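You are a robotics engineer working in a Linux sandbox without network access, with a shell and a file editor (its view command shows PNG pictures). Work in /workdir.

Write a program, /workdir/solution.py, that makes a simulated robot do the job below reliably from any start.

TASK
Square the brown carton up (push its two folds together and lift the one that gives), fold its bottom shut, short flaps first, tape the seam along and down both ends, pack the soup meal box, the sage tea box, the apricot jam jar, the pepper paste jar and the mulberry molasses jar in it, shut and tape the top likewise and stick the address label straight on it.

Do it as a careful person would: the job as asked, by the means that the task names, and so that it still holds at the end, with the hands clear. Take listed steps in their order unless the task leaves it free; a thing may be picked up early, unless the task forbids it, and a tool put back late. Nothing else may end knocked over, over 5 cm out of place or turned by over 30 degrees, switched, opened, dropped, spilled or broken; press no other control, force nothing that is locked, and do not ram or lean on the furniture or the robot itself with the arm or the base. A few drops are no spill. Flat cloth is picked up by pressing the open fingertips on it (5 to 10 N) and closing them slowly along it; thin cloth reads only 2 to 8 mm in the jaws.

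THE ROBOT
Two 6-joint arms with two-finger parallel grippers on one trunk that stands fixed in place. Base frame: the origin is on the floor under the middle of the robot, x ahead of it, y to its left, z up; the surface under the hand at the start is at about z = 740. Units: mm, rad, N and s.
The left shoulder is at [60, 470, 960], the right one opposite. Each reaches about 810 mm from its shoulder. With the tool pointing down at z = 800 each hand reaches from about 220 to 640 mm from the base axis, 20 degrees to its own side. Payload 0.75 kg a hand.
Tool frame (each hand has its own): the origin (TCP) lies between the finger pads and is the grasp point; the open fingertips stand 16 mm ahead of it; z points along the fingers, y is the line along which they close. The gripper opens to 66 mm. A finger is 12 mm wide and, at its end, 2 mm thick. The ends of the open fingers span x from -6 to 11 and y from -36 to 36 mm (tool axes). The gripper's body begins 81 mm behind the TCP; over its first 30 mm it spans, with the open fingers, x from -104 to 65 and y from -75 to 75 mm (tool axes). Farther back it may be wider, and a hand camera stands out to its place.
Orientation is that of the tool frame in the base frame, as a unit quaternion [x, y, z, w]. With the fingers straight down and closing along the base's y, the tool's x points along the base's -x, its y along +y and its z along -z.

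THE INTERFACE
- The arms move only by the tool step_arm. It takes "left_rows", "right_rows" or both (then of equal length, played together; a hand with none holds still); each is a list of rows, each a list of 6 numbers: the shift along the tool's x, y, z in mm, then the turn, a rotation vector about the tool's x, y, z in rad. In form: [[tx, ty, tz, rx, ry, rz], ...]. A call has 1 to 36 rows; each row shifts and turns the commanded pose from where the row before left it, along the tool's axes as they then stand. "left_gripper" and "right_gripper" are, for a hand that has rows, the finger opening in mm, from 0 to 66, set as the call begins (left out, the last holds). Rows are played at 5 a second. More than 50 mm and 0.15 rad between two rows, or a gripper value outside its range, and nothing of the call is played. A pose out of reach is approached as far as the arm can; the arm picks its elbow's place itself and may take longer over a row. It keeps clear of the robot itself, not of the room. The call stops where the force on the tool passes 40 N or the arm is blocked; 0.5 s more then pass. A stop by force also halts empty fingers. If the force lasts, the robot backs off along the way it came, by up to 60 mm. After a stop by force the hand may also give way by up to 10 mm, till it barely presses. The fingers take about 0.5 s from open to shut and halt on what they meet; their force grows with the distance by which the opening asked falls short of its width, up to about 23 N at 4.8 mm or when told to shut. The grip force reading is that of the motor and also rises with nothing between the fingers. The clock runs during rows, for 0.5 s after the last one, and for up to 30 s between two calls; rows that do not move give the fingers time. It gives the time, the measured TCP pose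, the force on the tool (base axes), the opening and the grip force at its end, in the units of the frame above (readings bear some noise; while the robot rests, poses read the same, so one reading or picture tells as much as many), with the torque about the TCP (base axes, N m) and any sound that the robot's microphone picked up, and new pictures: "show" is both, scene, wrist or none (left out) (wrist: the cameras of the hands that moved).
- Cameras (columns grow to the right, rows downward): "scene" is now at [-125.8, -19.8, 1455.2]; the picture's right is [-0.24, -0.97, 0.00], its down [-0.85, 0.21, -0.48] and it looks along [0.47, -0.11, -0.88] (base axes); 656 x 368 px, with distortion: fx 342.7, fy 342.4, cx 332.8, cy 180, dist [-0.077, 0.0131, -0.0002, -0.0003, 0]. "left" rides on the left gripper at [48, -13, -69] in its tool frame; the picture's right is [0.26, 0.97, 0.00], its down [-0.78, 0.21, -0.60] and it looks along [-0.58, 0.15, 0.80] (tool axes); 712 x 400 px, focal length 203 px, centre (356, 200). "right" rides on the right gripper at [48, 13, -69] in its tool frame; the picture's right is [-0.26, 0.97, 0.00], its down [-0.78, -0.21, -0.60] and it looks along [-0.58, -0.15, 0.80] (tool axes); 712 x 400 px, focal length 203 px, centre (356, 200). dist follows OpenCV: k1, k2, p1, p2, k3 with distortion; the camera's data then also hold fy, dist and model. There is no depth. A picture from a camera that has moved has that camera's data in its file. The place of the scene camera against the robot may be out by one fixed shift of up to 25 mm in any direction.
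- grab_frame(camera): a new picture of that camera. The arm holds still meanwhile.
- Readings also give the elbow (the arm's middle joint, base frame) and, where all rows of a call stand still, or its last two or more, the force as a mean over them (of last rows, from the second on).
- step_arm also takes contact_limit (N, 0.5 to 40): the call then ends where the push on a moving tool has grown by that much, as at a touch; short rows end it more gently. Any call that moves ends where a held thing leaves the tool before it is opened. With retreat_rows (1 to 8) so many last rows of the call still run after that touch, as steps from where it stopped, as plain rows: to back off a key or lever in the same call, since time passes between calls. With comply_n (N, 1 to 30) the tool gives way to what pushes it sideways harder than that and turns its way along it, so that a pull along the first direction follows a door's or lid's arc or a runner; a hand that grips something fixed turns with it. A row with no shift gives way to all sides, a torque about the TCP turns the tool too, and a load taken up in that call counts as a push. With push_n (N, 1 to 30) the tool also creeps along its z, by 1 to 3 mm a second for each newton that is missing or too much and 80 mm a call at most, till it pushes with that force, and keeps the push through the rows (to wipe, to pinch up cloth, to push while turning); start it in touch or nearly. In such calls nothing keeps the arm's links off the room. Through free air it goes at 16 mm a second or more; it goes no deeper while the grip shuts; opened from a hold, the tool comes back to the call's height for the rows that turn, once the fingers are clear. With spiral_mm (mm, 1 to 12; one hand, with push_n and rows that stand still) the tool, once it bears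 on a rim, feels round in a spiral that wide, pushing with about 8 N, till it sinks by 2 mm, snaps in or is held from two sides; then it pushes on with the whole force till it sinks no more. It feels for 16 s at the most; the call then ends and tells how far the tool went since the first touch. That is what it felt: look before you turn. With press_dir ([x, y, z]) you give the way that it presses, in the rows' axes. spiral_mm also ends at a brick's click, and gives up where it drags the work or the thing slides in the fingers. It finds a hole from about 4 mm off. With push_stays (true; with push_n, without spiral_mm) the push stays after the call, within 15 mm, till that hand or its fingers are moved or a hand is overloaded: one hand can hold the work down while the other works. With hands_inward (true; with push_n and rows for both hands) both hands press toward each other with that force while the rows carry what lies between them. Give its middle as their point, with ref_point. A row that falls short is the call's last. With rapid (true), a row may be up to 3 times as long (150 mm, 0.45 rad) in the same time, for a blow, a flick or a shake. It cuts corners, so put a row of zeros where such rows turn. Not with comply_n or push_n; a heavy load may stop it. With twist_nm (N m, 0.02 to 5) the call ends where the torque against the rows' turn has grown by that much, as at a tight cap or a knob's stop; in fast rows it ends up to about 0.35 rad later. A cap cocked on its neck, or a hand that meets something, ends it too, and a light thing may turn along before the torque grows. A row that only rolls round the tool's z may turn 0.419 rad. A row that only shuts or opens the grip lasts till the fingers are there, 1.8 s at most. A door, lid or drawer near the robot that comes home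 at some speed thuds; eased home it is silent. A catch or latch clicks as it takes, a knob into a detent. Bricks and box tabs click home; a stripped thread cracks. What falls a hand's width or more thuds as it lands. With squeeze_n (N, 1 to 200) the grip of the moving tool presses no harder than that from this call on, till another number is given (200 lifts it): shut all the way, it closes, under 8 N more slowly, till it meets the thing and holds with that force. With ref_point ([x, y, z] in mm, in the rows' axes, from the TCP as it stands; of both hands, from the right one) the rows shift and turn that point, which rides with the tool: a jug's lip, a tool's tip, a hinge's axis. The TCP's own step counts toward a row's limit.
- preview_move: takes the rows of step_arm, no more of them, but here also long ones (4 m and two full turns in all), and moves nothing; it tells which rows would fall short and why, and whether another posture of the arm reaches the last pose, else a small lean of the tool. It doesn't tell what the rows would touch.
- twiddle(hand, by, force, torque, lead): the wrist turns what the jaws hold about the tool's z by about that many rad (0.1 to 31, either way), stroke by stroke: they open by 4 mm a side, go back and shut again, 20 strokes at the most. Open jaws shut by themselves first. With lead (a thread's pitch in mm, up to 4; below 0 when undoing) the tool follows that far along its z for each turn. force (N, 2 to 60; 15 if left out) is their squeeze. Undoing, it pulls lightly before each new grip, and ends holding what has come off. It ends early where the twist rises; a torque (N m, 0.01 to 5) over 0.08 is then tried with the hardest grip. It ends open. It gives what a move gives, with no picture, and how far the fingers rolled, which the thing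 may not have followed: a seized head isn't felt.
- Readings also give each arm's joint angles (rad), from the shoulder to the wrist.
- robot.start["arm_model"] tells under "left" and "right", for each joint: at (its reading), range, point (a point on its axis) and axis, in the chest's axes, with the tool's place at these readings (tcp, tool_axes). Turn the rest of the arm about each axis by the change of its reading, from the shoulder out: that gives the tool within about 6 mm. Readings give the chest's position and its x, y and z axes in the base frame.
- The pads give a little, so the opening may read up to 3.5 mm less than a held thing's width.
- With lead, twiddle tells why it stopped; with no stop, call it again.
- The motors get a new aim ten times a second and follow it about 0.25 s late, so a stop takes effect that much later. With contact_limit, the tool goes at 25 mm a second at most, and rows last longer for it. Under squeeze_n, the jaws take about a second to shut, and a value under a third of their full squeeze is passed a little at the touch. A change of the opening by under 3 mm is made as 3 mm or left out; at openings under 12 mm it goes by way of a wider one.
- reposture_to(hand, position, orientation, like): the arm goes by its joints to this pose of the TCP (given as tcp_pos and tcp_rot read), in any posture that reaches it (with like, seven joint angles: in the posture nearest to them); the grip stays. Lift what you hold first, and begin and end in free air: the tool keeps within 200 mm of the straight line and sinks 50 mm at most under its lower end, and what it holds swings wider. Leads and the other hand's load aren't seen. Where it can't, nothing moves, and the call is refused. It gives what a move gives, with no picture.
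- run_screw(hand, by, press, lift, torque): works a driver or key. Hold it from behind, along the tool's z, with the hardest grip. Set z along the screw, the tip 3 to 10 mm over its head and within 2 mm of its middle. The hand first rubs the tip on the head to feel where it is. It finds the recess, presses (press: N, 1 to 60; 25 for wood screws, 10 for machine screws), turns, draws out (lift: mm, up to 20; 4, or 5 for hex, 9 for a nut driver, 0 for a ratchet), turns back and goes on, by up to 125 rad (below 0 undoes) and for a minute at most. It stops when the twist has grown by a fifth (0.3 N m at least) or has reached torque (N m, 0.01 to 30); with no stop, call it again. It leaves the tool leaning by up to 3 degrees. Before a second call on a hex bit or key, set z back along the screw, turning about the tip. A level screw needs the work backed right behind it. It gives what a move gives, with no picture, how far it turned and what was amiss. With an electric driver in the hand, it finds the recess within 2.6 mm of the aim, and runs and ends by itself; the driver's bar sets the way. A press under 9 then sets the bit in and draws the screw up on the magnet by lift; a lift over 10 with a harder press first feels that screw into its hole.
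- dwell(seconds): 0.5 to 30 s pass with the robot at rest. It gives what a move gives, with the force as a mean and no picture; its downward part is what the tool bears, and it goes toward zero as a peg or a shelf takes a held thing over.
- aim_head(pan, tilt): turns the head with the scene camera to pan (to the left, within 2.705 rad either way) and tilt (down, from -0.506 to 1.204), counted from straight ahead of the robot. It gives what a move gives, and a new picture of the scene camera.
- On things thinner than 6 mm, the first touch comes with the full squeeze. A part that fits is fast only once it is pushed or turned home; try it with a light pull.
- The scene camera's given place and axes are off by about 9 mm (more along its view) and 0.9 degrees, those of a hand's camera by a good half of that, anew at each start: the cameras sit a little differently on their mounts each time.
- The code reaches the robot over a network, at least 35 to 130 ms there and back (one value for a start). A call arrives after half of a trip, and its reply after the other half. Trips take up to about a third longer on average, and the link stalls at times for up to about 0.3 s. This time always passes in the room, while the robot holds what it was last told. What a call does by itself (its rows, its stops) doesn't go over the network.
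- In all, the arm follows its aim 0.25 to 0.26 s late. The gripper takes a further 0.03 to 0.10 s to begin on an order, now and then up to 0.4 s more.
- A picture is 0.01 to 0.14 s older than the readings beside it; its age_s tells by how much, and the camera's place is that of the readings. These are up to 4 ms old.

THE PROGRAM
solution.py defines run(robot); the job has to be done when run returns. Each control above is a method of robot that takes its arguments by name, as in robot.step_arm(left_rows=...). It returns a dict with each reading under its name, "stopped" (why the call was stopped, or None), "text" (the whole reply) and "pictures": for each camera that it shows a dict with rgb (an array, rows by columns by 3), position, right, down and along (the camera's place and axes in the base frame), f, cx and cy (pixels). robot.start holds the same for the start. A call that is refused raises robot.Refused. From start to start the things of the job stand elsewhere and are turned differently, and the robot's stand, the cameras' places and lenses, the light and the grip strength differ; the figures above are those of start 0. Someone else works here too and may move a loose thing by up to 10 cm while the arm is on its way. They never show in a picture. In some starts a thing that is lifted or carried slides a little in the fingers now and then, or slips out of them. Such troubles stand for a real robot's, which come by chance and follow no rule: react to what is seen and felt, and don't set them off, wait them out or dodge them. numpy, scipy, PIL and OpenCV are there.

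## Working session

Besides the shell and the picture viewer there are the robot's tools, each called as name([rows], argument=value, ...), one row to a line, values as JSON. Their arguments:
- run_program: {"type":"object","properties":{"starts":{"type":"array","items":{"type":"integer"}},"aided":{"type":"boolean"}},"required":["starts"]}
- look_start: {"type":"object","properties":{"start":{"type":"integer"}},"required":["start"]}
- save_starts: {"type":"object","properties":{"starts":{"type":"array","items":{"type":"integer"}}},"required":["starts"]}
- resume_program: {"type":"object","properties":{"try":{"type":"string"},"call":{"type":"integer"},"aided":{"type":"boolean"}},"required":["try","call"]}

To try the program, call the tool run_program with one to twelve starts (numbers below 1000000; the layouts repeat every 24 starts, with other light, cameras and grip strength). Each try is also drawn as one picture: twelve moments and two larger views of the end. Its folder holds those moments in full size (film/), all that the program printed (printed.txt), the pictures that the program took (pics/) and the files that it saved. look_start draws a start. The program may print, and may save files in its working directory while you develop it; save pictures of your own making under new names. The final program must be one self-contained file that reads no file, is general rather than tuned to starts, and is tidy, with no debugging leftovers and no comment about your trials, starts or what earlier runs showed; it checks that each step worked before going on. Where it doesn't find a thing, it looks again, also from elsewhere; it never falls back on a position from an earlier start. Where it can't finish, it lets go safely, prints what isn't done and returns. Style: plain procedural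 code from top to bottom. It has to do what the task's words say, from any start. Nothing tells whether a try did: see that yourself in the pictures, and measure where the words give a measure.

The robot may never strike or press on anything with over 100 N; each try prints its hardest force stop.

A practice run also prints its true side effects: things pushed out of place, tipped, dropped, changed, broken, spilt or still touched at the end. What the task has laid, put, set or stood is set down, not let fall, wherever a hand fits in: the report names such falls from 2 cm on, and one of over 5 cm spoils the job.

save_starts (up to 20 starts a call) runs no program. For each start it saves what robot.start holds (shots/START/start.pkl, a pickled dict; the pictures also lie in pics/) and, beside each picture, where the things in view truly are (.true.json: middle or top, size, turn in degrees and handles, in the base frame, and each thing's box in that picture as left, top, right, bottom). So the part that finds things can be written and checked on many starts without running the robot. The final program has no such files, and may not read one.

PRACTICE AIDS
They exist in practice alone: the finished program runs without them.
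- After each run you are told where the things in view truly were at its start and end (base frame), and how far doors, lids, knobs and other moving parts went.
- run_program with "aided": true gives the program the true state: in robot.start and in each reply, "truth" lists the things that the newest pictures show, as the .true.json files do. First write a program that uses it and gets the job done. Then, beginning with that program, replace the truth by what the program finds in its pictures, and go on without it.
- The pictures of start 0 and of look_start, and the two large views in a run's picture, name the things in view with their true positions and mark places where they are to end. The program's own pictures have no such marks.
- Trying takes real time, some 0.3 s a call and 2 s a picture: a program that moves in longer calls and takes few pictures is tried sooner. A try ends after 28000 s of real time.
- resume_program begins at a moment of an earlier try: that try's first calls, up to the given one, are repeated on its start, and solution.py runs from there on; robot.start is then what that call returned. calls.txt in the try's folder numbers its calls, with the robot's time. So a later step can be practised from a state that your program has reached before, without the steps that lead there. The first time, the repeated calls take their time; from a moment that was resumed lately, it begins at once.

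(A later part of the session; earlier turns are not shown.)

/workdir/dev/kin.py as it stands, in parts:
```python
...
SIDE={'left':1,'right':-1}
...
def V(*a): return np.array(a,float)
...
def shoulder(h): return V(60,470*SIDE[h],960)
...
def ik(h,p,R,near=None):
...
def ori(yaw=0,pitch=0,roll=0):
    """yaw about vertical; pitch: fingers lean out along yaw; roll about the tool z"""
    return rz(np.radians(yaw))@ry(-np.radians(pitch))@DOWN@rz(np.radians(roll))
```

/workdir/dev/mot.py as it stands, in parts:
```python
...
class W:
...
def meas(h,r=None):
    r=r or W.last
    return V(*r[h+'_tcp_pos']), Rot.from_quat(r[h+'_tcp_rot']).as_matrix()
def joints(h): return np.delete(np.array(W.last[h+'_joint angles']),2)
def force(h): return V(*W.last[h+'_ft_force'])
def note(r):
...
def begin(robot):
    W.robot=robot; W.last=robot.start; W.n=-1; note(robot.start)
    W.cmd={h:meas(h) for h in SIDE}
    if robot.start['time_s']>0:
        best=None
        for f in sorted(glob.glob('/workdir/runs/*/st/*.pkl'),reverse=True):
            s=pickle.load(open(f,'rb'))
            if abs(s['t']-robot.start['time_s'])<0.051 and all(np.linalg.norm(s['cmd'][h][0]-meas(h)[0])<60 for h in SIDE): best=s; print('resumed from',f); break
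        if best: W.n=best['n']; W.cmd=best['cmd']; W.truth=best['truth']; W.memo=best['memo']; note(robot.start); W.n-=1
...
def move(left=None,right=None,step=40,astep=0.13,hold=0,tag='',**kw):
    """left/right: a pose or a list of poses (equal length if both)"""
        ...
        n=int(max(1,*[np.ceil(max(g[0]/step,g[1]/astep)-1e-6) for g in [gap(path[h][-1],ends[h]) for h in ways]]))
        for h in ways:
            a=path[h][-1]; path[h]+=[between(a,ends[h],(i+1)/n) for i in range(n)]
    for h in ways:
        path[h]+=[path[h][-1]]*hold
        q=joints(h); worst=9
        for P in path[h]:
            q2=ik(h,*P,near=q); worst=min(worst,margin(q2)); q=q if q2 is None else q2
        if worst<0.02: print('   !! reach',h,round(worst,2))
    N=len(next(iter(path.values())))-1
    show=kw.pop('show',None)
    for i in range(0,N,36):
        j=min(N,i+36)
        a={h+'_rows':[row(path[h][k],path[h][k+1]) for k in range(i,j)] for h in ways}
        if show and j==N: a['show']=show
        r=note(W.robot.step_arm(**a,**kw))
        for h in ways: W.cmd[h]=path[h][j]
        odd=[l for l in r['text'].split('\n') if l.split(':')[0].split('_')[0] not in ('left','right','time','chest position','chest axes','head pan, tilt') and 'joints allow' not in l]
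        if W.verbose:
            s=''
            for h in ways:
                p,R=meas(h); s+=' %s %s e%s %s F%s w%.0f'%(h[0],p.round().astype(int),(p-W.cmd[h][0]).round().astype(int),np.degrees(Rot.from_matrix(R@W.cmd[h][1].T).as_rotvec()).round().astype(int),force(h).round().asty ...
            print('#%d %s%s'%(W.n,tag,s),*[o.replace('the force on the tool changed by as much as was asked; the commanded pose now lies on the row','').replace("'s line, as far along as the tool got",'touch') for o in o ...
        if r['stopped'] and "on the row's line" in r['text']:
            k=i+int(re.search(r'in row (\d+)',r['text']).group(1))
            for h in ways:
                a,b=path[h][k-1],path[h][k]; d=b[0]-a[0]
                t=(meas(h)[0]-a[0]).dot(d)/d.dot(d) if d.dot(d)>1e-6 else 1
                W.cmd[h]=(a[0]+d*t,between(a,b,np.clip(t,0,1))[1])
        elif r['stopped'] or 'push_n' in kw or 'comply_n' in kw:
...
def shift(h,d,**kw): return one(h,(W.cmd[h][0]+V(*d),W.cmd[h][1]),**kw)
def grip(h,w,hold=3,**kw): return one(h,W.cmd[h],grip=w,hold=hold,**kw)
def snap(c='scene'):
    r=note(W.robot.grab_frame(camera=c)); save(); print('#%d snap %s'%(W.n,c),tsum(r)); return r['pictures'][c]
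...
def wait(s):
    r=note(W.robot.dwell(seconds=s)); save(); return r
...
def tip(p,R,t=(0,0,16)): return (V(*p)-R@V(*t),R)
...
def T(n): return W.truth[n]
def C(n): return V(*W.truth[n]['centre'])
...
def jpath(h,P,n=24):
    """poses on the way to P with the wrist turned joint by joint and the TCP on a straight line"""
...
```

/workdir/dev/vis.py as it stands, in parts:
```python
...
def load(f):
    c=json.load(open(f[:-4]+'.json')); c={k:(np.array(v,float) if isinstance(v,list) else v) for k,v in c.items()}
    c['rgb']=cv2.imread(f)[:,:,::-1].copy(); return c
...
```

resume_program(try="028_start0", call=50, aided=true)

```text
start 0: the program ran to its end; ended at 128 s after 12 calls; force stops 0; side effects: pc carton back bottom is still touched; picture: runs/030_start0/film.png
truly, at the start (base frame, mm): brown carton middle [395.0, -225.0, 742.0], turned -90.0 degrees; soup meal box middle [424.0, 32.0, 754.0], turned -46.0 degrees; brown carton inside top [350.0, -225.0, 818.0], turned -90.0 degrees; sage tea box middle [385.0, 181.0, 753.0], turned 118.0 degrees; apricot jam jar middle [268.0, 204.0, 770.0], turned 156.0 degrees; pepper paste jar middle [531.0, 94.0, 770.0], turned 77.0 degrees; mulberry molasses jar middle [290.0, 120.0, 770.0], turned -90.0 degrees; address label middle [520.0, -15.0, 815.0], turned -90.0 degrees; brown carton left bottom flap middle [310.0, -190.0, 748.0], turned to 0.0 degrees (shut 90.0, open 0.0); brown carton left wall middle [395.0, -190.0, 748.0], turned to 2.0 degrees (shut 90.0, open 0.0); brown carton front bottom flap middle [306.0, -225.0, 742.0], turned to 0.0 degrees (shut 90.0, open 0.0); brown carton left top flap middle [480.0, -190.0, 748.0], turned to 0.0 degrees (shut 90.0, open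 0.0); brown carton front top flap middle [484.0, -225.0, 742.0], turned to 0.0 degrees (shut 90.0, open 0.0); label feeder middle [546.0, -15.0, 777.0], turned -90.0 degrees; brown carton back bottom flap middle [306.0, -375.0, 751.0], turned to 0.0 degrees (shut 90.0, open 0.0); brown carton back wall middle [395.0, -375.0, 751.0], turned to 178.0 degrees (shut 90.0, open 0.0)
truly, at the end (base frame, mm): brown carton middle [294.0, -193.0, 869.0], turned -92.0 degrees; soup meal box middle [447.0, 15.0, 754.0], turned -43.0 degrees; brown carton inside top [371.0, -196.0, 912.0], turned -92.0 degrees; sage tea box middle [385.0, 181.0, 753.0], turned 118.0 degrees; apricot jam jar middle [268.0, 204.0, 770.0], turned 156.0 degrees; pepper paste jar middle [531.0, 94.0, 770.0], turned 77.0 degrees; mulberry molasses jar middle [291.0, 307.0, 770.0], turned -91.0 degrees; address label middle [520.0, -15.0, 815.0], turned -90.0 degrees; brown carton back bottom flap middle [450.0, -202.0, 955.0], turned to -2.8 degrees (shut 90.0, open 0.0); brown carton left bottom flap middle [376.0, -87.0, 952.0], turned to 1.5 degrees (shut 90.0, open 0.0); brown carton back wall middle [447.0, -202.0, 866.0], turned to 91.3 degrees (shut 90.0, open 0.0); brown carton left wall middle [375.0, -86.0, 867.0], turned to 88.7 degrees (shut 90.0, open 0.0); brown carton right bottom flap middle [368.0, -309.0, 952.0], turned to 0.0 degrees (shut 90.0, open 0.0); brown carton front bottom flap middle [296.0, -193.0, 957.0], turned to 1.1 degrees (shut 90.0, open 0.0); brown carton right wall middle [367.0, -309.0, 868.0], turned to 88.7 degrees (shut 90.0, open 0.0); brown carton back top flap middle [446.0, -202.0, 778.0], turned to 0.5 degrees (shut 90.0, open 0.0)
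truly, parts that move: brown carton left bottom flap turns from 90 (shut) to 0 (open) degrees: 0 at the start, 0 to 11.4 on the way, 1.5 at the end; brown carton left wall turns from 90 (shut) to 0 (open) degrees: 2 at the start, 2 to 135 on the way, 88.7 at the end; brown carton front bottom flap turns from 90 (shut) to 0 (open) degrees: 0 at the start, 0 to 1.3 on the way, 1.1 at the end; brown carton left top flap turns from 90 (shut) to 0 (open) degrees: 0 at the start, -1.9 to 0.9 on the way, -1.9 at the end; brown carton front top flap turns from 90 (shut) to 0 (open) degrees: 0 at the start, 0 to 0 on the way, 0 at the end; brown carton back bottom flap turns from 90 (shut) to 0 (open) degrees: 0 at the start, -15.7 to 0.1 on the way, -2.8 at the end; brown carton back wall turns from 90 (shut) to 0 (open) degrees: 178 at the start, 45 to 178 on the way, 91.3 at the end; brown carton back top flap turns from 90 (shut) to 0 (open) degrees: -0.8 at the start, -0.8 to 5.3 on the way, 0.5 at the end
resumed from /workdir/runs/028_start0/st/0050.pkl
#51  r [ 450 -180  968] e[ 9 -3  8] [ 1  0 -1] F[6 0 9] w2 C[302, -141, 869] y-91 t91 backB=-3 backwall=110 frontB=1 leftwall=69 rightwall=69
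[ 446. -198.  917.] [-0.02, -1.0, 0.0]
[373. -88. 913.] [378.0, -58.0, 914.0]
#52  l [ 394    7 1032] e[-4  3 -2] [0 0 0] F[-6  5 -2] w0 
#53  l [398 -28 990] e[0 9 3] [1 0 0] F[-7  7 -1] w0 C[302, -141, 869] y-91 t91 backB=-3 backwall=110 frontB=1 leftwall=69 rightwall=69
#54  l [407 -65 986] e[ 9 12 -1] [1 0 1] F[-7 10 -1] w0 C[291, -189, 869] y-91 t91 backB=-3 backwall=91 frontB=1 leftB=4 leftwall=88 rightwall=88
#55  l [407 -82 985] e[ 9 11  0] [1 0 1] F[-8 12 -2] w0 C[294, -230, 869] y-91 t91 backB=-3 backwall=76 frontB=1 leftB=9 leftwall=103 rightwall=103
#56  l [ 403 -100  979] e[5 8 0] [1 0 0] F[-10  14  -2] w0 C[309, -269, 868] y-91 t91 backB=-3 backwall=60 frontB=1 leftB=10 leftwall=119
#57  l [ 402 -114  972] e[4 7 2] [1 0 0] F[-12  16  -1] w0 C[326, -294, 866] y-91 t90 backB=-6 backT=1 backwall=49 frontB=1 leftB=11 leftwall=130
#58  l [ 395 -129  948] e[-3  3  6] [1 0 0] F[-11  17   4] w0 C[339, -307, 866] y-91 t90 backB=-4 backT=4 backwall=45 frontB=1 leftB=7 leftT=-1 leftwall=135
#59  l [ 393 -133  933] e[-5 -1 12] [ 0  0 -1] F[-3  4  7] w0 C[342, -310, 867] y-91 t90 backB=-2 backT=5 backwall=45 frontB=1 leftB=5 leftT=-1 leftwall=135
#60  l [400 -51 977] e[ 2  0 -9] [1 1 0] F[  8 -10   0] w0 C[294, -193, 869] y-92 t91 backB=-2 backwall=91 frontB=1 leftB=1 leftwall=88 rightwall=88
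#62 snap scene C[294, -193, 869] y-92 t91 backB=-2 backwall=91 frontB=1 leftB=1 leftwall=88 rightwall=88
```

```bash
cd /workdir; cat > solution.py <<'E'
import sys; sys.path.insert(0,'/workdir/dev')
from job import *
def run(robot):
    begin(robot)
    grip('right',66); shift('right',[0,-30,75]); shift('right',[-60,-200,0],show='scene')
    Hs={h:C('brown carton %s wall'%h)*V(1,1,0)+V(0,-2*SIDE[h],913) for h in SIDE}; print(Hs)
    E={'left':V(6,7,0),'right':V(2,0,3)}
    def at(h,a,r=60,pitch=45,out=0):
        s=SIDE[h]; t=np.radians(a)
        return tip(Hs[h]-E[h]+V(0,-s*r*np.sin(t)+s*out,r*np.cos(t)+3*np.sin(t)),ori(-90*s,pitch,180))
    def two(lst,**kw): return move(left=[at('left',*a) for a in lst],right=[at('right',*a) for a in lst],**kw)
    move(left=at('left',0,80,45,50),right=jpath('right',at('right',0,80,45,50)),left_gripper=60,right_gripper=60)
    two([(0,62,45,25)],show='scene')
    two([(a,62,45,6) for a in (0,15)],step=8,show='scene')
    two([(a,62,45,4) for a in (30,)],step=8,show='scene')
    two([(a,58,45,2) for a in (45,60)],step=8,show='scene')
    two([(a,55,40,0) for a in (75,90,95)],step=8,show='both')
    two([(a,55,40,0) for a in (75,50,25)]+[(0,62,45,25)],step=10,show='scene')
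    wait(5); snap()
E
```

```text
(no output)
```

resume_program(try="030_start0", call=62, aided=true)

```text
start 0: the program ran to its end; ended at 159 s after 13 calls; force stops 0; side effects: none; picture: runs/031_start0/film.png
truly, at the start (base frame, mm): brown carton middle [395.0, -225.0, 742.0], turned -90.0 degrees; soup meal box middle [424.0, 32.0, 754.0], turned -46.0 degrees; brown carton inside top [350.0, -225.0, 818.0], turned -90.0 degrees; sage tea box middle [385.0, 181.0, 753.0], turned 118.0 degrees; apricot jam jar middle [268.0, 204.0, 770.0], turned 156.0 degrees; pepper paste jar middle [531.0, 94.0, 770.0], turned 77.0 degrees; mulberry molasses jar middle [290.0, 120.0, 770.0], turned -90.0 degrees; address label middle [520.0, -15.0, 815.0], turned -90.0 degrees; brown carton left bottom flap middle [310.0, -190.0, 748.0], turned to 0.0 degrees (shut 90.0, open 0.0); brown carton left wall middle [395.0, -190.0, 748.0], turned to 2.0 degrees (shut 90.0, open 0.0); brown carton front bottom flap middle [306.0, -225.0, 742.0], turned to 0.0 degrees (shut 90.0, open 0.0); brown carton left top flap middle [480.0, -190.0, 748.0], turned to 0.0 degrees (shut 90.0, open 0.0); brown carton front top flap middle [484.0, -225.0, 742.0], turned to 0.0 degrees (shut 90.0, open 0.0); label feeder middle [546.0, -15.0, 777.0], turned -90.0 degrees; brown carton back bottom flap middle [306.0, -375.0, 751.0], turned to 0.0 degrees (shut 90.0, open 0.0); brown carton back wall middle [395.0, -375.0, 751.0], turned to 178.0 degrees (shut 90.0, open 0.0)
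truly, at the end (base frame, mm): brown carton middle [286.0, -193.0, 866.0], turned -90.0 degrees; soup meal box middle [447.0, 15.0, 754.0], turned -43.0 degrees; brown carton inside top [363.0, -193.0, 911.0], turned -90.0 degrees; sage tea box middle [385.0, 181.0, 753.0], turned 118.0 degrees; apricot jam jar middle [268.0, 204.0, 770.0], turned 156.0 degrees; pepper paste jar middle [531.0, 94.0, 770.0], turned 77.0 degrees; mulberry molasses jar middle [291.0, 307.0, 770.0], turned -91.0 degrees; address label middle [520.0, -15.0, 815.0], turned -90.0 degrees; brown carton left bottom flap middle [362.0, -109.0, 942.0], turned to 40.8 degrees (shut 90.0, open 0.0); brown carton right bottom flap middle [365.0, -281.0, 940.0], turned to 44.5 degrees (shut 90.0, open 0.0); brown carton right wall middle [364.0, -308.0, 866.0], turned to 87.3 degrees (shut 90.0, open 0.0); brown carton left wall middle [363.0, -84.0, 866.0], turned to 87.3 degrees (shut 90.0, open 0.0); brown carton front bottom flap middle [287.0, -193.0, 955.0], turned to 0.6 degrees (shut 90.0, open 0.0); brown carton back bottom flap middle [442.0, -199.0, 955.0], turned to -2.8 degrees (shut 90.0, open 0.0); brown carton back wall middle [440.0, -199.0, 866.0], turned to 92.7 degrees (shut 90.0, open 0.0); brown carton right top flap middle [364.0, -308.0, 782.0], turned to 0.8 degrees (shut 90.0, open 0.0)
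truly, parts that move: brown carton left bottom flap turns from 90 (shut) to 0 (open) degrees: 0 at the start, 0 to 81.1 on the way, 40.8 at the end; brown carton left wall turns from 90 (shut) to 0 (open) degrees: 2 at the start, 2 to 135 on the way, 87.3 at the end; brown carton front bottom flap turns from 90 (shut) to 0 (open) degrees: 0 at the start, 0 to 1.1 on the way, 0.6 at the end; brown carton left top flap turns from 90 (shut) to 0 (open) degrees: 0 at the start, -1.9 to 0.8 on the way, -1.4 at the end; brown carton front top flap turns from 90 (shut) to 0 (open) degrees: 0 at the start, 0 to 1.4 on the way, 0.2 at the end; brown carton back bottom flap turns from 90 (shut) to 0 (open) degrees: 0 at the start, -6 to 0 on the way, -2.8 at the end; brown carton back wall turns from 90 (shut) to 0 (open) degrees: 178 at the start, 45 to 178 on the way, 92.7 at the end; brown carton right bottom flap turns from 90 (shut) to 0 (open) degrees: 0 at the start, 0 to 85.4 on the way, 44.5 at the end
#1  r [ 452 -183  968] e[0 0 0] [0 0 0] F[0 0 0] w66 
#2  r [ 446 -204 1027] e[ -6   9 -16] [-1  2  1] F[ 0  1 -3] w66 
#3  r [ 392 -401 1036] e[ 0 12 -7] [1 1 1] F[6 0 2] w66 C[292, -193, 866] y-92 t90 backB=-2 backwall=91 frontB=1 leftB=1 leftT=-1 leftwall=88 rightwall=88
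{'left': array([373., -88., 913.]), 'right': array([ 365., -307.,  913.])}
#4  l [ 372  -33 1006] e[5 1 2] [0 0 0] F[ 5 -5  0] w60 r [ 358 -360  995] e[-5  9 -7] [0 1 2] F[ 5  0 -1] w60 
#5  l [ 372  -33 1007] e[5 1 2] [0 0 0] F[ 5 -5 -1] w60 r [ 358 -360  994] e[-5  9 -7] [1 1 1] F[5 0 0] w60 
#6  l [369 -54 998] e[ 2  5 12] [ 0 -1  0] F[-6  7 -1] w60 r [ 360 -336  981] e[-3  7 -2] [1 0 1] F[0 0 1] w60 C[292, -193, 866] y-92 t90 backB=-2 backwall=91 frontB=1 leftB=1 leftwall=88 rightwall=88
#7  l [377 -84 996] e[10  9 11] [ 0 -1  1] F[-6 12 -1] w60 r [ 360 -308  978] e[-3  0 -4] [0 0 0] F[ 1 -5  2] w60 C[292, -196, 866] y-90 t90 backB=-2 backwall=91 frontB=1 leftB=17 leftwall=88 rightB=18 rightwall=88
#8  l [ 378 -101  988] e[10 10  9] [ 0 -1  1] F[-6 13 -1] w60 r [ 362 -292  974] e[-2 -1 -3] [0 0 0] F[ 1 -4  3] w60 C[292, -195, 866] y-89 t90 backB=-2 backwall=91 frontB=1 leftB=32 leftwall=88 rightB=32 rightwall=88
#9  l [ 377 -123  968] e[10  9 12] [ 0 -1  1] F[-6 14  0] w60 r [ 363 -268  954] e[0 2 1] [0 0 0] F[ 1 -4  6] w60 C[292, -194, 866] y-89 t90 backB=-2 backwall=92 frontB=1 leftB=57 leftwall=87 rightB=63 rightwall=87
#10  l [ 377 -136  944] e[10  3 21] [-1 -1  1] F[1 0 4] w60 r [ 364 -256  935] e[ 1  7 14] [ 2 -1 -1] F[ 0 -9 25] w60 C[292, -193, 866] y-89 t90 backB=-2 backwall=92 frontB=1 leftB=81 leftwall=87 rightB=85 rightwall=87
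#11  l [367 -60 985] e[ 0 -2 -1] [0 0 0] F[ 7 -9  0] w60 r [ 358 -335  977] e[-5  9 -6] [0 1 1] F[3 2 1] w60 C[286, -193, 866] y-90 t90 backB=-2 backwall=92 leftB=40 leftwall=87 rightB=44 rightwall=87
#13 snap scene C[286, -193, 866] y-90 t90 backB=-2 backwall=92 leftB=40 leftwall=87 rightB=44 rightwall=87
```

```bash
cd /workdir; tail -4 runs/031_start0/calls.txt; tail -3 runs/030_start0/calls.txt; python3 - <<'E'
import pickle,glob
for f in sorted(glob.glob('/workdir/runs/03[01]*/st/*.pkl'))[8:14]+sorted(glob.glob('/workdir/runs/031*/st/*.pkl'))[-2:]:
    s=pickle.load(open(f,'rb')); print(f,s['t'],s['cmd']['left'][0],s['cmd']['right'][0])
import json
print(json.load(open('/workdir/runs/031_start0/im/000.true'))['read']['time_s'])
E
./m 031 3 0.9 010s 010r 013s
```

```text
72 149.6 s step_arm
73 153.1 s step_arm
74 158.7 s dwell
75 158.8 s grab_frame
60 122.3 s step_arm
61 127.9 s dwell
62 128.0 s grab_frame
/workdir/runs/030_start0/st/0059.pkl 118.6 [ 398.         -132.30543659  921.53153566] [ 440.98535251 -176.07768622  959.94462086]
/workdir/runs/030_start0/st/0060.pkl 122.3 [398.        -51.6862915 986.3137085] [ 440.98535251 -176.07768622  959.94462086]
/workdir/runs/030_start0/st/0061.pkl 127.9 [398.        -51.6862915 986.3137085] [ 440.98535251 -176.07768622  959.94462086]
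/workdir/runs/030_start0/st/0062.pkl 127.9 [398.        -51.6862915 986.3137085] [ 440.98535251 -176.07768622  959.94462086]
/workdir/runs/031_start0/st/0001.pkl 130.7 [399.5 -49.9 977.4] [ 452.1 -183.1  967.9]
/workdir/runs/031_start0/st/0002.pkl 131.9 [399.5 -49.9 977.4] [ 452.1 -213.1 1042.9]
/workdir/runs/031_start0/st/0012.pkl 158.7 [367.        -58.6862915 986.3137085] [ 363.        -343.3137085  983.3137085]
/workdir/runs/031_start0/st/0013.pkl 158.7 [367.        -58.6862915 986.3137085] [ 363.        -343.3137085  983.3137085]
128.0
```

View /workdir/tmp/m.png

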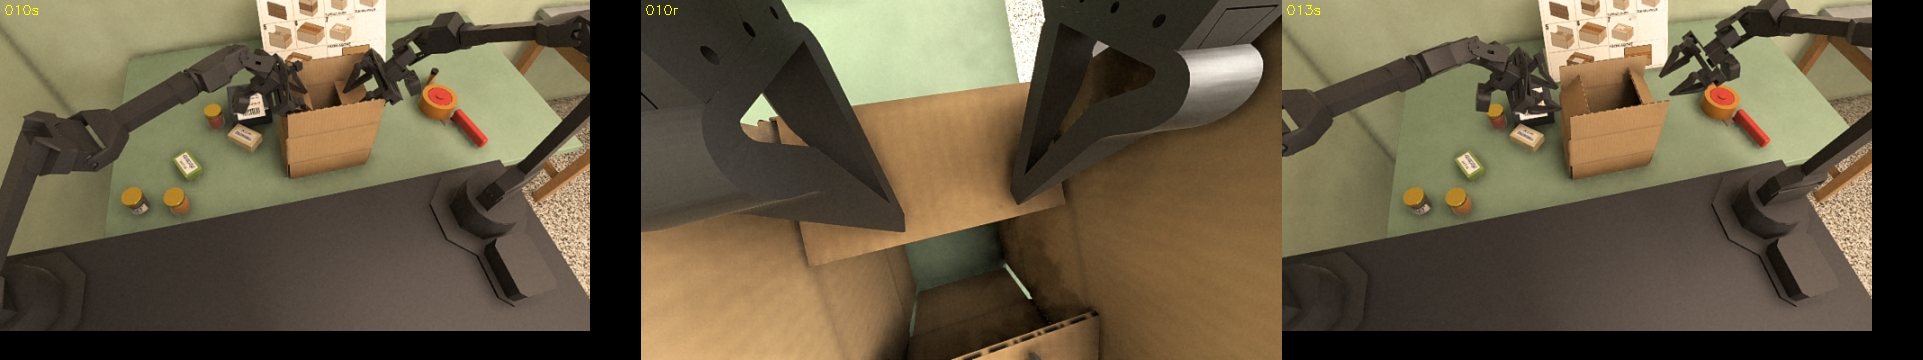

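```bash
cd /workdir; sed -i "s/<0.051 and/<0.26 and/" dev/mot.py; cat > solution.py <<'E'
import sys; sys.path.insert(0,'/workdir/dev')
from job import *
def run(robot):
    begin(robot)
    c=V(364,-196,917)
    E={'left':V(6,7,3),'right':V(2,0,3)}
    def at(h,a,r=60,out=0,dz=0):
        s=SIDE[h]; t=np.radians(a)
        return tip(c-E[h]+V(-s*(74-r*np.sin(t)+(4+out)*np.cos(t)),s*5,r*np.cos(t)+(4+out)*np.sin(t)+dz),ori(-60 if s>0 else 120,40,180))
    def two(lst,**kw): return move(left=[at('left',*a) for a in lst],right=[at('right',*a) for a in lst],**kw)
    move(left=(W.cmd['left'][0]+V(0,0,60),W.cmd['left'][1]),right=(W.cmd['right'][0]+V(0,0,60),W.cmd['right'][1]),left_gripper=0,right_gripper=0)
    two([(0,62,30,60),(0,62,30)],show='scene')
    two([(a,62,0) for a in (0,10)],step=6,show='scene')
    two([(a,62,0) for a in (20,)],step=6,show='scene')
    two([(a,62,0) for a in (35,)],step=6,show='scene')
    two([(a,58) for a in (45,60)],step=8,show='scene')
    two([(a,55) for a in (75,90,97)],step=8,show='both')
    wait(30)
    two([(a,55) for a in (75,50,25)]+[(0,62,25)],step=10,show='scene')
    wait(5); snap()
E
```

```text
(no output)
```

resume_program(try="031_start0", call=75, aided=true)

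```text
start 0: the program ran to its end; ended at 209 s after 11 calls; force stops 0; side effects: none; picture: runs/032_start0/film.png
truly, at the start (base frame, mm): brown carton middle [395.0, -225.0, 742.0], turned -90.0 degrees; soup meal box middle [424.0, 32.0, 754.0], turned -46.0 degrees; brown carton inside top [350.0, -225.0, 818.0], turned -90.0 degrees; sage tea box middle [385.0, 181.0, 753.0], turned 118.0 degrees; apricot jam jar middle [268.0, 204.0, 770.0], turned 156.0 degrees; pepper paste jar middle [531.0, 94.0, 770.0], turned 77.0 degrees; mulberry molasses jar middle [290.0, 120.0, 770.0], turned -90.0 degrees; address label middle [520.0, -15.0, 815.0], turned -90.0 degrees; brown carton left bottom flap middle [310.0, -190.0, 748.0], turned to 0.0 degrees (shut 90.0, open 0.0); brown carton left wall middle [395.0, -190.0, 748.0], turned to 2.0 degrees (shut 90.0, open 0.0); brown carton front bottom flap middle [306.0, -225.0, 742.0], turned to 0.0 degrees (shut 90.0, open 0.0); brown carton left top flap middle [480.0, -190.0, 748.0], turned to 0.0 degrees (shut 90.0, open 0.0); brown carton front top flap middle [484.0, -225.0, 742.0], turned to 0.0 degrees (shut 90.0, open 0.0); label feeder middle [546.0, -15.0, 777.0], turned -90.0 degrees; brown carton back bottom flap middle [306.0, -375.0, 751.0], turned to 0.0 degrees (shut 90.0, open 0.0); brown carton back wall middle [395.0, -375.0, 751.0], turned to 178.0 degrees (shut 90.0, open 0.0)
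truly, at the end (base frame, mm): brown carton middle [286.0, -193.0, 866.0], turned -90.0 degrees; soup meal box middle [447.0, 15.0, 754.0], turned -43.0 degrees; brown carton inside top [363.0, -193.0, 911.0], turned -90.0 degrees; sage tea box middle [385.0, 181.0, 753.0], turned 118.0 degrees; apricot jam jar middle [268.0, 204.0, 770.0], turned 156.0 degrees; pepper paste jar middle [531.0, 94.0, 770.0], turned 77.0 degrees; mulberry molasses jar middle [291.0, 307.0, 770.0], turned -91.0 degrees; address label middle [520.0, -15.0, 815.0], turned -90.0 degrees; brown carton back bottom flap middle [442.0, -199.0, 955.0], turned to -2.8 degrees (shut 90.0, open 0.0); brown carton front bottom flap middle [287.0, -193.0, 955.0], turned to 0.6 degrees (shut 90.0, open 0.0); brown carton left bottom flap middle [362.0, -109.0, 942.0], turned to 40.8 degrees (shut 90.0, open 0.0); brown carton right bottom flap middle [365.0, -281.0, 940.0], turned to 44.5 degrees (shut 90.0, open 0.0); brown carton back wall middle [440.0, -199.0, 866.0], turned to 92.7 degrees (shut 90.0, open 0.0); brown carton left wall middle [363.0, -84.0, 866.0], turned to 87.3 degrees (shut 90.0, open 0.0); brown carton right wall middle [364.0, -308.0, 866.0], turned to 87.3 degrees (shut 90.0, open 0.0); brown carton back top flap middle [440.0, -199.0, 778.0], turned to -0.1 degrees (shut 90.0, open 0.0)
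truly, parts that move: brown carton left bottom flap turns from 90 (shut) to 0 (open) degrees: 0 at the start, 0 to 81.1 on the way, 40.8 at the end; brown carton left wall turns from 90 (shut) to 0 (open) degrees: 2 at the start, 2 to 88.7 on the way, 87.3 at the end; brown carton front bottom flap turns from 90 (shut) to 0 (open) degrees: 0 at the start, 0 to 1.1 on the way, 0.6 at the end; brown carton left top flap turns from 90 (shut) to 0 (open) degrees: 0 at the start, -1.4 to 0 on the way, -1.4 at the end; brown carton front top flap turns from 90 (shut) to 0 (open) degrees: 0 at the start, 0 to 2.1 on the way, 2.1 at the end; brown carton back bottom flap turns from 90 (shut) to 0 (open) degrees: 0 at the start, -2.8 to 0 on the way, -2.8 at the end; brown carton back wall turns from 90 (shut) to 0 (open) degrees: 178 at the start, 91.3 to 178 on the way, 92.7 at the end; brown carton right bottom flap turns from 90 (shut) to 0 (open) degrees: 0 at the start, 0 to 85.4 on the way, 44.5 at the end
resumed from /workdir/runs/031_start0/st/0013.pkl
#14  l [ 366  -56 1041] e[-1  2 -5] [1 0 0] F[ 0  2 -4] w0 r [ 354 -334 1033] e[ -9   9 -10] [1 2 1] F[ 0  0 -3] w0 
   !! reach left -1
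#15  l [ 294 -136 1055] e[49 53 67] [ -2  -1 -12] F[-4  9 -3] w0 r [ 443 -228 1041] e[-32 -18  53] [ 2  1 -6] F[-7 -2 -2] w0 left hand out of reach, approached as far as the arm can: row 4 (row 4: joint 6 at its end (1 is at the shoulder); short by 33.0 mm and 0.105 rad) C[286, -193, 866] y-90 t90 backB=-2 backwall=92 leftB=40 leftwall=87 rightB=44 rightwall=87
#16  l [ 331 -146 1056] e[46 43 67] [ -2  -1 -12] F[-6 13 -5] w0 r [ 410 -225 1037] e[-25 -15  49] [ 1  2 -6] F[8 2 1] w0 C[286, -193, 866] y-90 t90 backB=-2 backwall=92 leftB=40 leftwall=87 rightB=44 rightwall=87
#17  l [ 341 -151 1055] e[44 38 69] [ -2  -1 -12] F[-6 13 -4] w0 r [ 400 -225 1035] e[-24 -15  50] [ 1  2 -6] F[8 2 1] w0 C[286, -193, 866] y-90 t90 backB=-2 backwall=92 leftB=40 leftwall=87 rightB=44 rightwall=87
#18  l [ 356 -154 1048] e[44 35 69] [ -2  -1 -12] F[-4  6 -1] w0 r [ 384 -223 1030] e[-25 -13  50] [ 1  2 -6] F[7 1 1] w0 C[286, -193, 866] y-90 t90 backB=-2 backwall=92 leftB=40 leftwall=87 rightB=44 rightwall=87
#19  l [ 369 -156 1039] e[42 33 80] [ -3  -2 -12] F[-1  1  1] w0 r [ 366 -221 1010] e[-26 -11  51] [ 1  2 -6] F[6 2 0] w0 left hand out of reach, approached as far as the arm can: row 4 (row 4: the arm is stretched; short by 4.0 mm and 0.0 rad) C[286, -193, 866] y-90 t90 backB=-2 backwall=92 leftB=40 leftwall=87 rightB=44 rightwall=87
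#20  l [ 376 -161  980] e[42 28 56] [ -1  -1 -12] F[  9 -16   2] w0 r [ 358 -220  982] e[-28 -10  59] [ 1  0 -6] F[ 1 -1  2] w0 C[286, -193, 866] y-90 t90 backB=-2 backwall=92 leftB=40 leftT=-1 leftwall=87 rightB=44 rightwall=87
#22  l [ 297 -142 1045] e[47 48 56] [ -2  -1 -12] F[  6 -13   3] w0 r [ 440 -227 1040] e[-31 -17  52] [ 1  1 -5] F[-8 -1 -2] w0 C[286, -193, 866] y-90 t90 backB=-2 backwall=92 leftB=40 leftwall=87 rightB=44 rightwall=87
#24 snap scene C[286, -193, 866] y-90 t90 backB=-2 backwall=92 leftB=40 leftwall=87 rightB=44 rightwall=87
```

```bash
cd /workdir; python3 - <<'E'
s=open('/workdir/dev/mot.py').read()
s=s.replace("        if worst<0.02: print('   !! reach',h,round(worst,2))\n","        if worst<0.02: raise RuntimeError('reach %s %.2f %s'%(h,worst,[None if (q:=ik(h,*P)) is None else q.round(2).tolist() for P in path[h][::max(1,len(path[h])//4)]]))\n")
s+='''
def natural(h,p,pitch,roll=0):
    """tool in the arm's own plane"""
    d=V(*p)-shoulder(h); return ori(np.degrees(np.arctan2(d[1],d[0])),pitch,roll)
'''
open('/workdir/dev/mot.py','w').write(s)
E
cat > dry.py <<'E'
"""dry.py RUN N : kinematic dry run of solution.py from the saved state N of a run"""
import sys,glob,pickle,os,json; sys.path.insert(0,'/workdir/dev'); sys.path.insert(0,'/workdir')
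import mot; from mot import *
run=glob.glob('/workdir/runs/%s*'%sys.argv[1])[0]; n=int(sys.argv[2])
st=pickle.load(open(run+'/st/%04d.pkl'%n,'rb'))
tr=sorted(f for f in glob.glob(run+'/im/*.true') if int(os.path.basename(f)[:3])<=n)[-1]
last=json.load(open(tr))['read']
class Fake:
    def __init__(s):
        s.P=dict(st['cmd']); s.q={h:np.delete(np.array(last[h+'_joint angles']),2) for h in SIDE}; s.start=s.read(); s.start['time_s']=st['t']
    def read(s):
        r=dict(time_s=1,text='',stopped=None,pictures={},truth=list(st['truth'].values()))
        for h in SIDE:
            q=ik(h,*s.P[h],near=s.q[h]); s.q[h]=s.q[h] if q is None else q
            r.update({h+'_tcp_pos':s.P[h][0].tolist(),h+'_tcp_rot':Rot.from_matrix(s.P[h][1]).as_quat().tolist(),h+'_ft_force':[0,0,0],h+'_gripper_width':0,h+'_joint angles':np.insert(s.q[h],2,0).tolist()})
        return r
    def step_arm(s,**k):
        for h in SIDE:
            for w in k.get(h+'_rows',[]):
                p,R=s.P[h]; s.P[h]=(p+R@V(*w[:3]),R@Rot.from_rotvec(w[3:]).as_matrix())
                q=ik(h,*s.P[h],near=s.q[h]); s.q[h]=s.q[h] if q is None else q
        return s.read()
    def grab_frame(s,camera): r=s.read(); r['pictures']={camera:dict(rgb=np.zeros((4,4,3),np.uint8))}; return r
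    def aim_head(s,**k): return s.grab_frame('scene')
    def dwell(s,**k): return s.read()
    def reposture_to(s,hand,position,orientation,**k):
        s.P[hand]=(V(*position),Rot.from_quat(orientation).as_matrix()); s.q[hand]=ik(hand,*s.P[hand]); return s.read()
os.makedirs('/workdir/tmp/dry',exist_ok=True); os.chdir('/workdir/tmp/dry')
import io,contextlib,solution
with contextlib.redirect_stdout(io.StringIO()) as o:
    try: solution.run(Fake()); err='dry run ok'
    except Exception as e:
        import traceback; err=traceback.format_exc().split('\n'); err='\n'.join([l for l in err if 'solution.py' in l]+err[-2:])
print(err)
E
python3 - <<'E'
s=open('/workdir/solution.py').read()
s=s.replace("ori(-60 if s>0 else 120,40,180))","ori(-69,52,0) if s>0 else ori(110,35,0))")
s=s.replace("    two([(0,62,30,60),(0,62,30)],show='scene')\n","    move(left=jpath('left',at('left',0,62,30,80)),right=jpath('right',at('right',0,62,30,80)))\n    two([(0,62,30)],show='scene')\n")
open('/workdir/solution.py','w').write(s)
E
python3 dry.py 031 13
```

```text
dry run ok
```

resume_program(try="031_start0", call=75, aided=true)

```text
start 0: the program ran to its end; ended at 220 s after 13 calls; force stops 1, the hardest at 41 N; side effects: none; picture: runs/033_start0/film.png
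truly, at the start (base frame, mm): brown carton middle [395.0, -225.0, 742.0], turned -90.0 degrees; soup meal box middle [424.0, 32.0, 754.0], turned -46.0 degrees; brown carton inside top [350.0, -225.0, 818.0], turned -90.0 degrees; sage tea box middle [385.0, 181.0, 753.0], turned 118.0 degrees; apricot jam jar middle [268.0, 204.0, 770.0], turned 156.0 degrees; pepper paste jar middle [531.0, 94.0, 770.0], turned 77.0 degrees; mulberry molasses jar middle [290.0, 120.0, 770.0], turned -90.0 degrees; address label middle [520.0, -15.0, 815.0], turned -90.0 degrees; brown carton left bottom flap middle [310.0, -190.0, 748.0], turned to 0.0 degrees (shut 90.0, open 0.0); brown carton left wall middle [395.0, -190.0, 748.0], turned to 2.0 degrees (shut 90.0, open 0.0); brown carton front bottom flap middle [306.0, -225.0, 742.0], turned to 0.0 degrees (shut 90.0, open 0.0); brown carton left top flap middle [480.0, -190.0, 748.0], turned to 0.0 degrees (shut 90.0, open 0.0); brown carton front top flap middle [484.0, -225.0, 742.0], turned to 0.0 degrees (shut 90.0, open 0.0); label feeder middle [546.0, -15.0, 777.0], turned -90.0 degrees; brown carton back bottom flap middle [306.0, -375.0, 751.0], turned to 0.0 degrees (shut 90.0, open 0.0); brown carton back wall middle [395.0, -375.0, 751.0], turned to 178.0 degrees (shut 90.0, open 0.0)
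truly, at the end (base frame, mm): brown carton middle [278.0, -187.0, 866.0], turned -95.0 degrees; soup meal box middle [447.0, 15.0, 754.0], turned -43.0 degrees; sage tea box middle [385.0, 181.0, 753.0], turned 118.0 degrees; apricot jam jar middle [268.0, 204.0, 770.0], turned 156.0 degrees; pepper paste jar middle [531.0, 94.0, 770.0], turned 77.0 degrees; mulberry molasses jar middle [291.0, 307.0, 770.0], turned -91.0 degrees; address label middle [520.0, -15.0, 815.0], turned -90.0 degrees; brown carton front bottom flap middle [279.0, -188.0, 955.0], turned to 1.4 degrees (shut 90.0, open 0.0); brown carton back bottom flap middle [431.0, -207.0, 955.0], turned to -0.6 degrees (shut 90.0, open 0.0); brown carton back wall middle [431.0, -206.0, 866.0], turned to 91.8 degrees (shut 90.0, open 0.0); brown carton right bottom flap middle [347.0, -282.0, 941.0], turned to 44.4 degrees (shut 90.0, open 0.0); brown carton left bottom flap middle [362.0, -110.0, 942.0], turned to 40.7 degrees (shut 90.0, open 0.0); brown carton left wall middle [365.0, -86.0, 866.0], turned to 88.2 degrees (shut 90.0, open 0.0); brown carton front top flap middle [277.0, -187.0, 778.0], turned to -1.4 degrees (shut 90.0, open 0.0); brown carton back top flap middle [430.0, -206.0, 778.0], turned to 1.6 degrees (shut 90.0, open 0.0); brown carton left top flap middle [365.0, -85.0, 782.0], turned to -1.3 degrees (shut 90.0, open 0.0)
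truly, parts that move: brown carton left bottom flap turns from 90 (shut) to 0 (open) degrees: 0 at the start, 0 to 40.9 on the way, 40.7 at the end; brown carton left wall turns from 90 (shut) to 0 (open) degrees: 2 at the start, 2 to 90 on the way, 88.2 at the end; brown carton front bottom flap turns from 90 (shut) to 0 (open) degrees: 0 at the start, 0 to 3.6 on the way, 1.4 at the end; brown carton left top flap turns from 90 (shut) to 0 (open) degrees: 0 at the start, -1.3 to 0 on the way, -1.3 at the end; brown carton front top flap turns from 90 (shut) to 0 (open) degrees: 0 at the start, -1.4 to 2.1 on the way, -1.4 at the end; brown carton back bottom flap turns from 90 (shut) to 0 (open) degrees: 0 at the start, -2.8 to 3.4 on the way, -0.6 at the end; brown carton back wall turns from 90 (shut) to 0 (open) degrees: 178 at the start, 90 to 178 on the way, 91.8 at the end; brown carton right bottom flap turns from 90 (shut) to 0 (open) degrees: 44.5 at the start, 44.4 to 44.5 on the way, 44.4 at the end
resumed from /workdir/runs/031_start0/st/0013.pkl
#14  l [ 366  -56 1041] e[-1  2 -5] [1 0 0] F[ 0  2 -4] w0 r [ 354 -334 1033] e[ -9   9 -10] [1 2 1] F[ 0  0 -3] w0 
#15  l [ 285 -150 1060] e[0 5 7] [0 0 1] F[-3  7 -1] w0 r [ 450 -246 1065] e[-5  5 -6] [0 1 0] F[-7 -2 -2] w0 
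#16  l [ 247 -182 1073] e[2 4 7] [ 0 -1  1] F[-2 12 -4] w0 r [ 468 -202 1061] e[-5  7 -8] [0 1 0] F[-8 -4 -3] w0 
#17  l [ 248 -190 1003] e[ 2 -3 17] [-1 -1  0] F[ 1 -1  3] w0 r [ 470 -202  987] e[-4  7 -2] [0 1 1] F[1 0 2] w0 C[286, -193, 866] y-90 t90 backB=-2 backwall=92 leftB=40 leftwall=87 rightB=44 rightwall=87
#18  l [ 270 -189  994] e[-17  -3   8] [ 0 -1 -1] F[-7 12 -2] w0 r [ 433 -205  978] e[  1   5 -11] [0 1 0] F[11  2  0] w0 C[270, -195, 866] y-91 t90 backB=2 backwall=91 frontB=2 frontT=1 leftB=40 leftwall=89 rightB=44 rightwall=89
#19  l [ 266 -193  994] e[-31  -7  11] [-1  0 -2] F[-11  14   0] w0 r [ 427 -209  978] e[ 5  1 -8] [ 0  0 -1] F[16  2  1] w0 C[265, -199, 866] y-92 t90 backB=3 backwall=90 frontB=3 frontT=1 leftB=40 leftwall=90 rightB=44 rightwall=90
#20  l [ 259 -200  994] e[-53 -14  17] [-1  0 -4] F[-15  15   4] w0 r [ 422 -214  977] e[15 -5 -3] [ 0 -1 -3] F[21  2  5] w0 C[258, -206, 866] y-91 t90 backB=3 backwall=90 frontB=3 leftB=40 leftwall=90 rightB=44 rightwall=90
#21  l [ 252 -210  994] e[-76 -24  38] [-3  0 -6] F[-20  18  13] w0 r [ 417 -216  978] e[26 -6 19] [ 2 -4 -3] F[26  1 20] w0 C[252, -213, 866] y-89 t90 backB=3 backT=-1 backwall=90 frontB=3 leftB=40 leftwall=90 rightB=44 rightwall=90
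#22  l [ 246 -215  991] e[-89 -29  70] [-4  0 -7] F[-2  0  0] w0 r [ 418 -214  978] e[34 -5 53] [ 4 -6 -4] F[-3 -1  0] w0 stops so far: 1, the hardest at 41 N stopped in row 4 (right hand): the force on the tool passed its limit at 41 N (the readings are from after the stop); the commanded pose is now the measured one C[250, -211, 866] y-90 t90 backB=2 backT=-1 backwall=90 frontB=3 frontT=2 leftB=40 leftwall=89 rightB=44 rightwall=89
#24  l [ 256 -188  978] e[ 6 -1 -7] [0 0 1] F[  4 -12   0] w0 r [ 466 -208  989] e[-2  2 -1] [0 0 1] F[-8 -3 -1] w0 stops so far: 1, the hardest at 41 N C[278, -187, 866] y-95 t90 backT=1 backwall=91 frontB=1 frontT=-1 leftB=40 leftT=-1 leftwall=88 rightB=44
#26 snap scene C[278, -187, 866] y-95 t90 backT=1 backwall=91 frontB=1 frontT=-1 leftB=40 leftT=-1 leftwall=88 rightB=44
```

```bash
cd /workdir; cat > solution.py <<'E'
import sys; sys.path.insert(0,'/workdir/dev')
from job import *
def run(robot):
    begin(robot)
    H={'left':V(363,-86,913),'right':V(364,-306,913)}
    E={'left':V(6,5,6),'right':V(0,4,2)}
    P=22
    def at(h,inw,up,w=66):
        s=SIDE[h]; R=ori(-90*s,P,-90 if s>0 else 90)
        yv=R[:,1]*np.sign(-s*R[1,1])
        return tip(H[h]-E[h]+V(0,-s*inw,up)-yv*w/2,R)
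    def two(lst,**kw): return move(left=[at('left',*a) for a in lst],right=[at('right',*a) for a in lst],**kw)
    move(left=jpath('left',at('left',10,90)),right=jpath('right',at('right',10,90)),left_gripper=66,right_gripper=66)
    two([(25,50),(40,25),(48,5)],step=8,show='both')
    two([(48,-3)],step=4,show='scene')
    wait(30);wait(30); snap()
    two([(40,25),(25,60)],step=8,show='scene')
    two([(40,25),(48,0),(46,-22)],step=8,show='both')
    two([(30,-24,48)],step=4,left_gripper=48,right_gripper=48,show='scene')
    two([(20,-24,36)],step=4,left_gripper=36,right_gripper=36,show='both')
    two([(46,0,66)],step=8,left_gripper=66,right_gripper=66)
    two([(25,90,66)],step=15,show='scene')
E
python3 dry.py 031 13
```

```text
dry run ok
```

resume_program(try="031_start0", call=75, aided=true)

```text
start 0: the program ran to its end; ended at 242 s after 12 calls; force stops 0; side effects: none; picture: runs/034_start0/film.png
truly, at the start (base frame, mm): brown carton middle [395.0, -225.0, 742.0], turned -90.0 degrees; soup meal box middle [424.0, 32.0, 754.0], turned -46.0 degrees; brown carton inside top [350.0, -225.0, 818.0], turned -90.0 degrees; sage tea box middle [385.0, 181.0, 753.0], turned 118.0 degrees; apricot jam jar middle [268.0, 204.0, 770.0], turned 156.0 degrees; pepper paste jar middle [531.0, 94.0, 770.0], turned 77.0 degrees; mulberry molasses jar middle [290.0, 120.0, 770.0], turned -90.0 degrees; address label middle [520.0, -15.0, 815.0], turned -90.0 degrees; brown carton left bottom flap middle [310.0, -190.0, 748.0], turned to 0.0 degrees (shut 90.0, open 0.0); brown carton left wall middle [395.0, -190.0, 748.0], turned to 2.0 degrees (shut 90.0, open 0.0); brown carton front bottom flap middle [306.0, -225.0, 742.0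], turned to 0.0 degrees (shut 90.0, open 0.0); brown carton left top flap middle [480.0, -190.0, 748.0], turned to 0.0 degrees (shut 90.0, open 0.0); brown carton front top flap middle [484.0, -225.0, 742.0], turned to 0.0 degrees (shut 90.0, open 0.0); label feeder middle [546.0, -15.0, 777.0], turned -90.0 degrees; brown carton back bottom flap middle [306.0, -375.0, 751.0], turned to 0.0 degrees (shut 90.0, open 0.0); brown carton back wall middle [395.0, -375.0, 751.0], turned to 178.0 degrees (shut 90.0, open 0.0)
truly, at the end (base frame, mm): brown carton middle [283.0, -194.0, 866.0], turned -90.0 degrees; soup meal box middle [447.0, 15.0, 754.0], turned -43.0 degrees; brown carton inside top [360.0, -194.0, 911.0], turned -90.0 degrees; sage tea box middle [385.0, 181.0, 753.0], turned 118.0 degrees; apricot jam jar middle [268.0, 204.0, 770.0], turned 156.0 degrees; pepper paste jar middle [531.0, 94.0, 770.0], turned 77.0 degrees; mulberry molasses jar middle [291.0, 307.0, 770.0], turned -91.0 degrees; address label middle [520.0, -15.0, 815.0], turned -90.0 degrees; brown carton left bottom flap middle [358.0, -121.0, 924.0], turned to 73.2 degrees (shut 90.0, open 0.0); brown carton right bottom flap middle [362.0, -272.0, 924.0], turned to 74.2 degrees (shut 90.0, open 0.0); brown carton left wall middle [359.0, -85.0, 866.0], turned to 87.4 degrees (shut 90.0, open 0.0); brown carton right wall middle [361.0, -309.0, 866.0], turned to 87.4 degrees (shut 90.0, open 0.0); brown carton front bottom flap middle [282.0, -194.0, 955.0], turned to -1.1 degrees (shut 90.0, open 0.0); brown carton back bottom flap middle [439.0, -199.0, 955.0], turned to -2.8 degrees (shut 90.0, open 0.0); brown carton back wall middle [437.0, -199.0, 866.0], turned to 92.6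 degrees (shut 90.0, open 0.0); brown carton left top flap middle [359.0, -84.0, 782.0], turned to -1.2 degrees (shut 90.0, open 0.0)
truly, parts that move: brown carton left bottom flap turns from 90 (shut) to 0 (open) degrees: 0 at the start, 0 to 137.6 on the way, 73.2 at the end; brown carton left wall turns from 90 (shut) to 0 (open) degrees: 2 at the start, 2 to 88.2 on the way, 87.4 at the end; brown carton front bottom flap turns from 90 (shut) to 0 (open) degrees: 0 at the start, -1.1 to 0.6 on the way, -1.1 at the end; brown carton left top flap turns from 90 (shut) to 0 (open) degrees: 0 at the start, -1.3 to 0 on the way, -1.2 at the end; brown carton front top flap turns from 90 (shut) to 0 (open) degrees: 0 at the start, 0 to 0 on the way, 0 at the end; brown carton back bottom flap turns from 90 (shut) to 0 (open) degrees: 0 at the start, -2.8 to 0 on the way, -2.8 at the end; brown carton back wall turns from 90 (shut) to 0 (open) degrees: 178 at the start, 91.8 to 178 on the way, 92.6 at the end; brown carton right bottom flap turns from 90 (shut) to 0 (open) degrees: 44.5 at the start, 44.5 to 135.4 on the way, 74.2 at the end
resumed from /workdir/runs/031_start0/st/0013.pkl
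#14  l [ 358  -61 1009] e[ 1  3 10] [0 0 1] F[-7 13 -4] w66 r [ 358 -331  993] e[ -6   5 -10] [1 2 0] F[ 0 -1 -3] w66 
#15  l [362 -99 930] e[ 5  3 15] [-1 -1  0] F[-6 11  2] w66 r [ 362 -294  920] e[-2  5  2] [1 0 0] F[ 1 -3  8] w66 C[288, -193, 866] y-90 t90 backB=-2 backwall=92 leftB=79 leftwall=87 rightB=85 rightwall=87
#16  l [ 364 -102  926] e[ 7  1 19] [-1 -1  0] F[ 3 -4  4] w66 r [ 363 -292  912] e[-1  7  1] [1 0 0] F[ 2 -3  6] w66 C[288, -193, 866] y-90 t90 backB=-2 backwall=92 leftB=84 leftwall=87 rightB=95 rightwall=87
#19 snap scene C[287, -193, 866] y-90 t90 backB=-2 backwall=92 leftB=89 leftwall=87 rightB=98 rightwall=87
#20  l [357 -82 966] e[ 0 -3 -3] [0 0 0] F[  8 -13   1] w66 r [ 356 -313  962] e[ -8   9 -12] [0 2 1] F[ 0  1 -4] w66 C[284, -193, 866] y-90 t90 backB=-2 backwall=93 leftB=52 leftwall=87 rightB=58 rightwall=87
#21  l [ 364 -102  904] e[ 7 -2 17] [-1 -1  1] F[ 3 -5  4] w66 r [ 362 -292  895] e[-2  9  4] [1 0 0] F[1 0 6] w66 C[286, -194, 866] y-90 t90 backwall=92 frontB=-1 leftB=105 leftT=-1 leftwall=87 rightB=112 rightwall=87
#22  l [362 -95 896] e[ 5 -3  7] [-1 -1  1] F[ 3 -4  1] w46 r [ 358 -295  892] e[-6 14 -1] [1 0 1] F[1 0 0] w47 stopped in row 2 (left hand): the held thing left the tool; the commanded pose is now the measured one C[283, -195, 866] y-90 t90 backwall=92 frontB=-1 leftB=124 leftT=-1 leftwall=87 rightB=124 rightwall=87
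#23  l [364 -91 893] e[ 7 -3  2] [-1 -1  1] F[ 4 -6  2] w35 r [ 360 -301  892] e[-4 12 -3] [0 0 1] F[1 0 1] w37 stopped in row 3 (right hand): the held thing left the tool; the commanded pose is now the measured one C[284, -195, 866] y-90 t90 backwall=91 frontB=-1 leftB=137 leftT=-1 leftwall=88 rightB=135 rightwall=88
#24  l [361 -96 914] e[4 4 4] [0 0 0] F[-8 13 -2] w66 r [ 362 -301  909] e[-2  0 -5] [0 1 0] F[ 0  0 -3] w66 
#25  l [355 -79 997] e[-2  1 -2] [0 0 0] F[-5  8 -3] w66 r [ 360 -320  996] e[-4  2 -8] [0 1 0] F[-1  1 -4] w66 C[283, -194, 866] y-90 t90 backB=-2 backwall=92 frontB=-1 leftB=73 leftT=-1 leftwall=87 rightB=74 rightwall=87
```

```bash
cd /workdir; cat > solution.py <<'E'
import sys; sys.path.insert(0,'/workdir/dev')
from job import *
def run(robot):
    begin(robot)
    c=V(360,-197,917)
    E={'left':V(0,0,6),'right':V(0,5,-3)}
    def at(h,a,r=60,out=0,dz=0):
        s=SIDE[h]; t=np.radians(a)
        return tip(c-E[h]+V(-s*(74-r*np.sin(t)+(4+out)*np.cos(t)),s*5,r*np.cos(t)+(4+out)*np.sin(t)+dz),ori(-69,52,0) if s>0 else ori(110,35,0))
    def two(lst,**kw): return move(left=[at('left',*a) for a in lst],right=[at('right',*a) for a in lst],**kw)
    move(left=(W.cmd['left'][0]+V(0,40,60),W.cmd['left'][1]),right=(W.cmd['right'][0]+V(0,0,60),W.cmd['right'][1]),left_gripper=0,right_gripper=0)
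    move(left=jpath('left',at('left',0,62,30,80)),right=jpath('right',at('right',0,62,30,80)))
    two([(0,62,30)],show='scene')
    two([(a,62,0) for a in (0,10,20)],step=6,show='scene')
    two([(a,62,0) for a in (35,)],step=6,show='scene')
    two([(a,62,0) for a in (45,)],step=6,show='scene')
    wait(10); snap()
    if T('brown carton front bottom flap')['now']<20: return
    two([(a,58) for a in (45,60)],step=8,show='scene')
    two([(a,55) for a in (75,90,97)],step=8,show='both')
E
python3 dry.py 034 25; tail -1 runs/034_start0/calls.txt
```

```text
dry run ok
87 241.8 s step_arm
```

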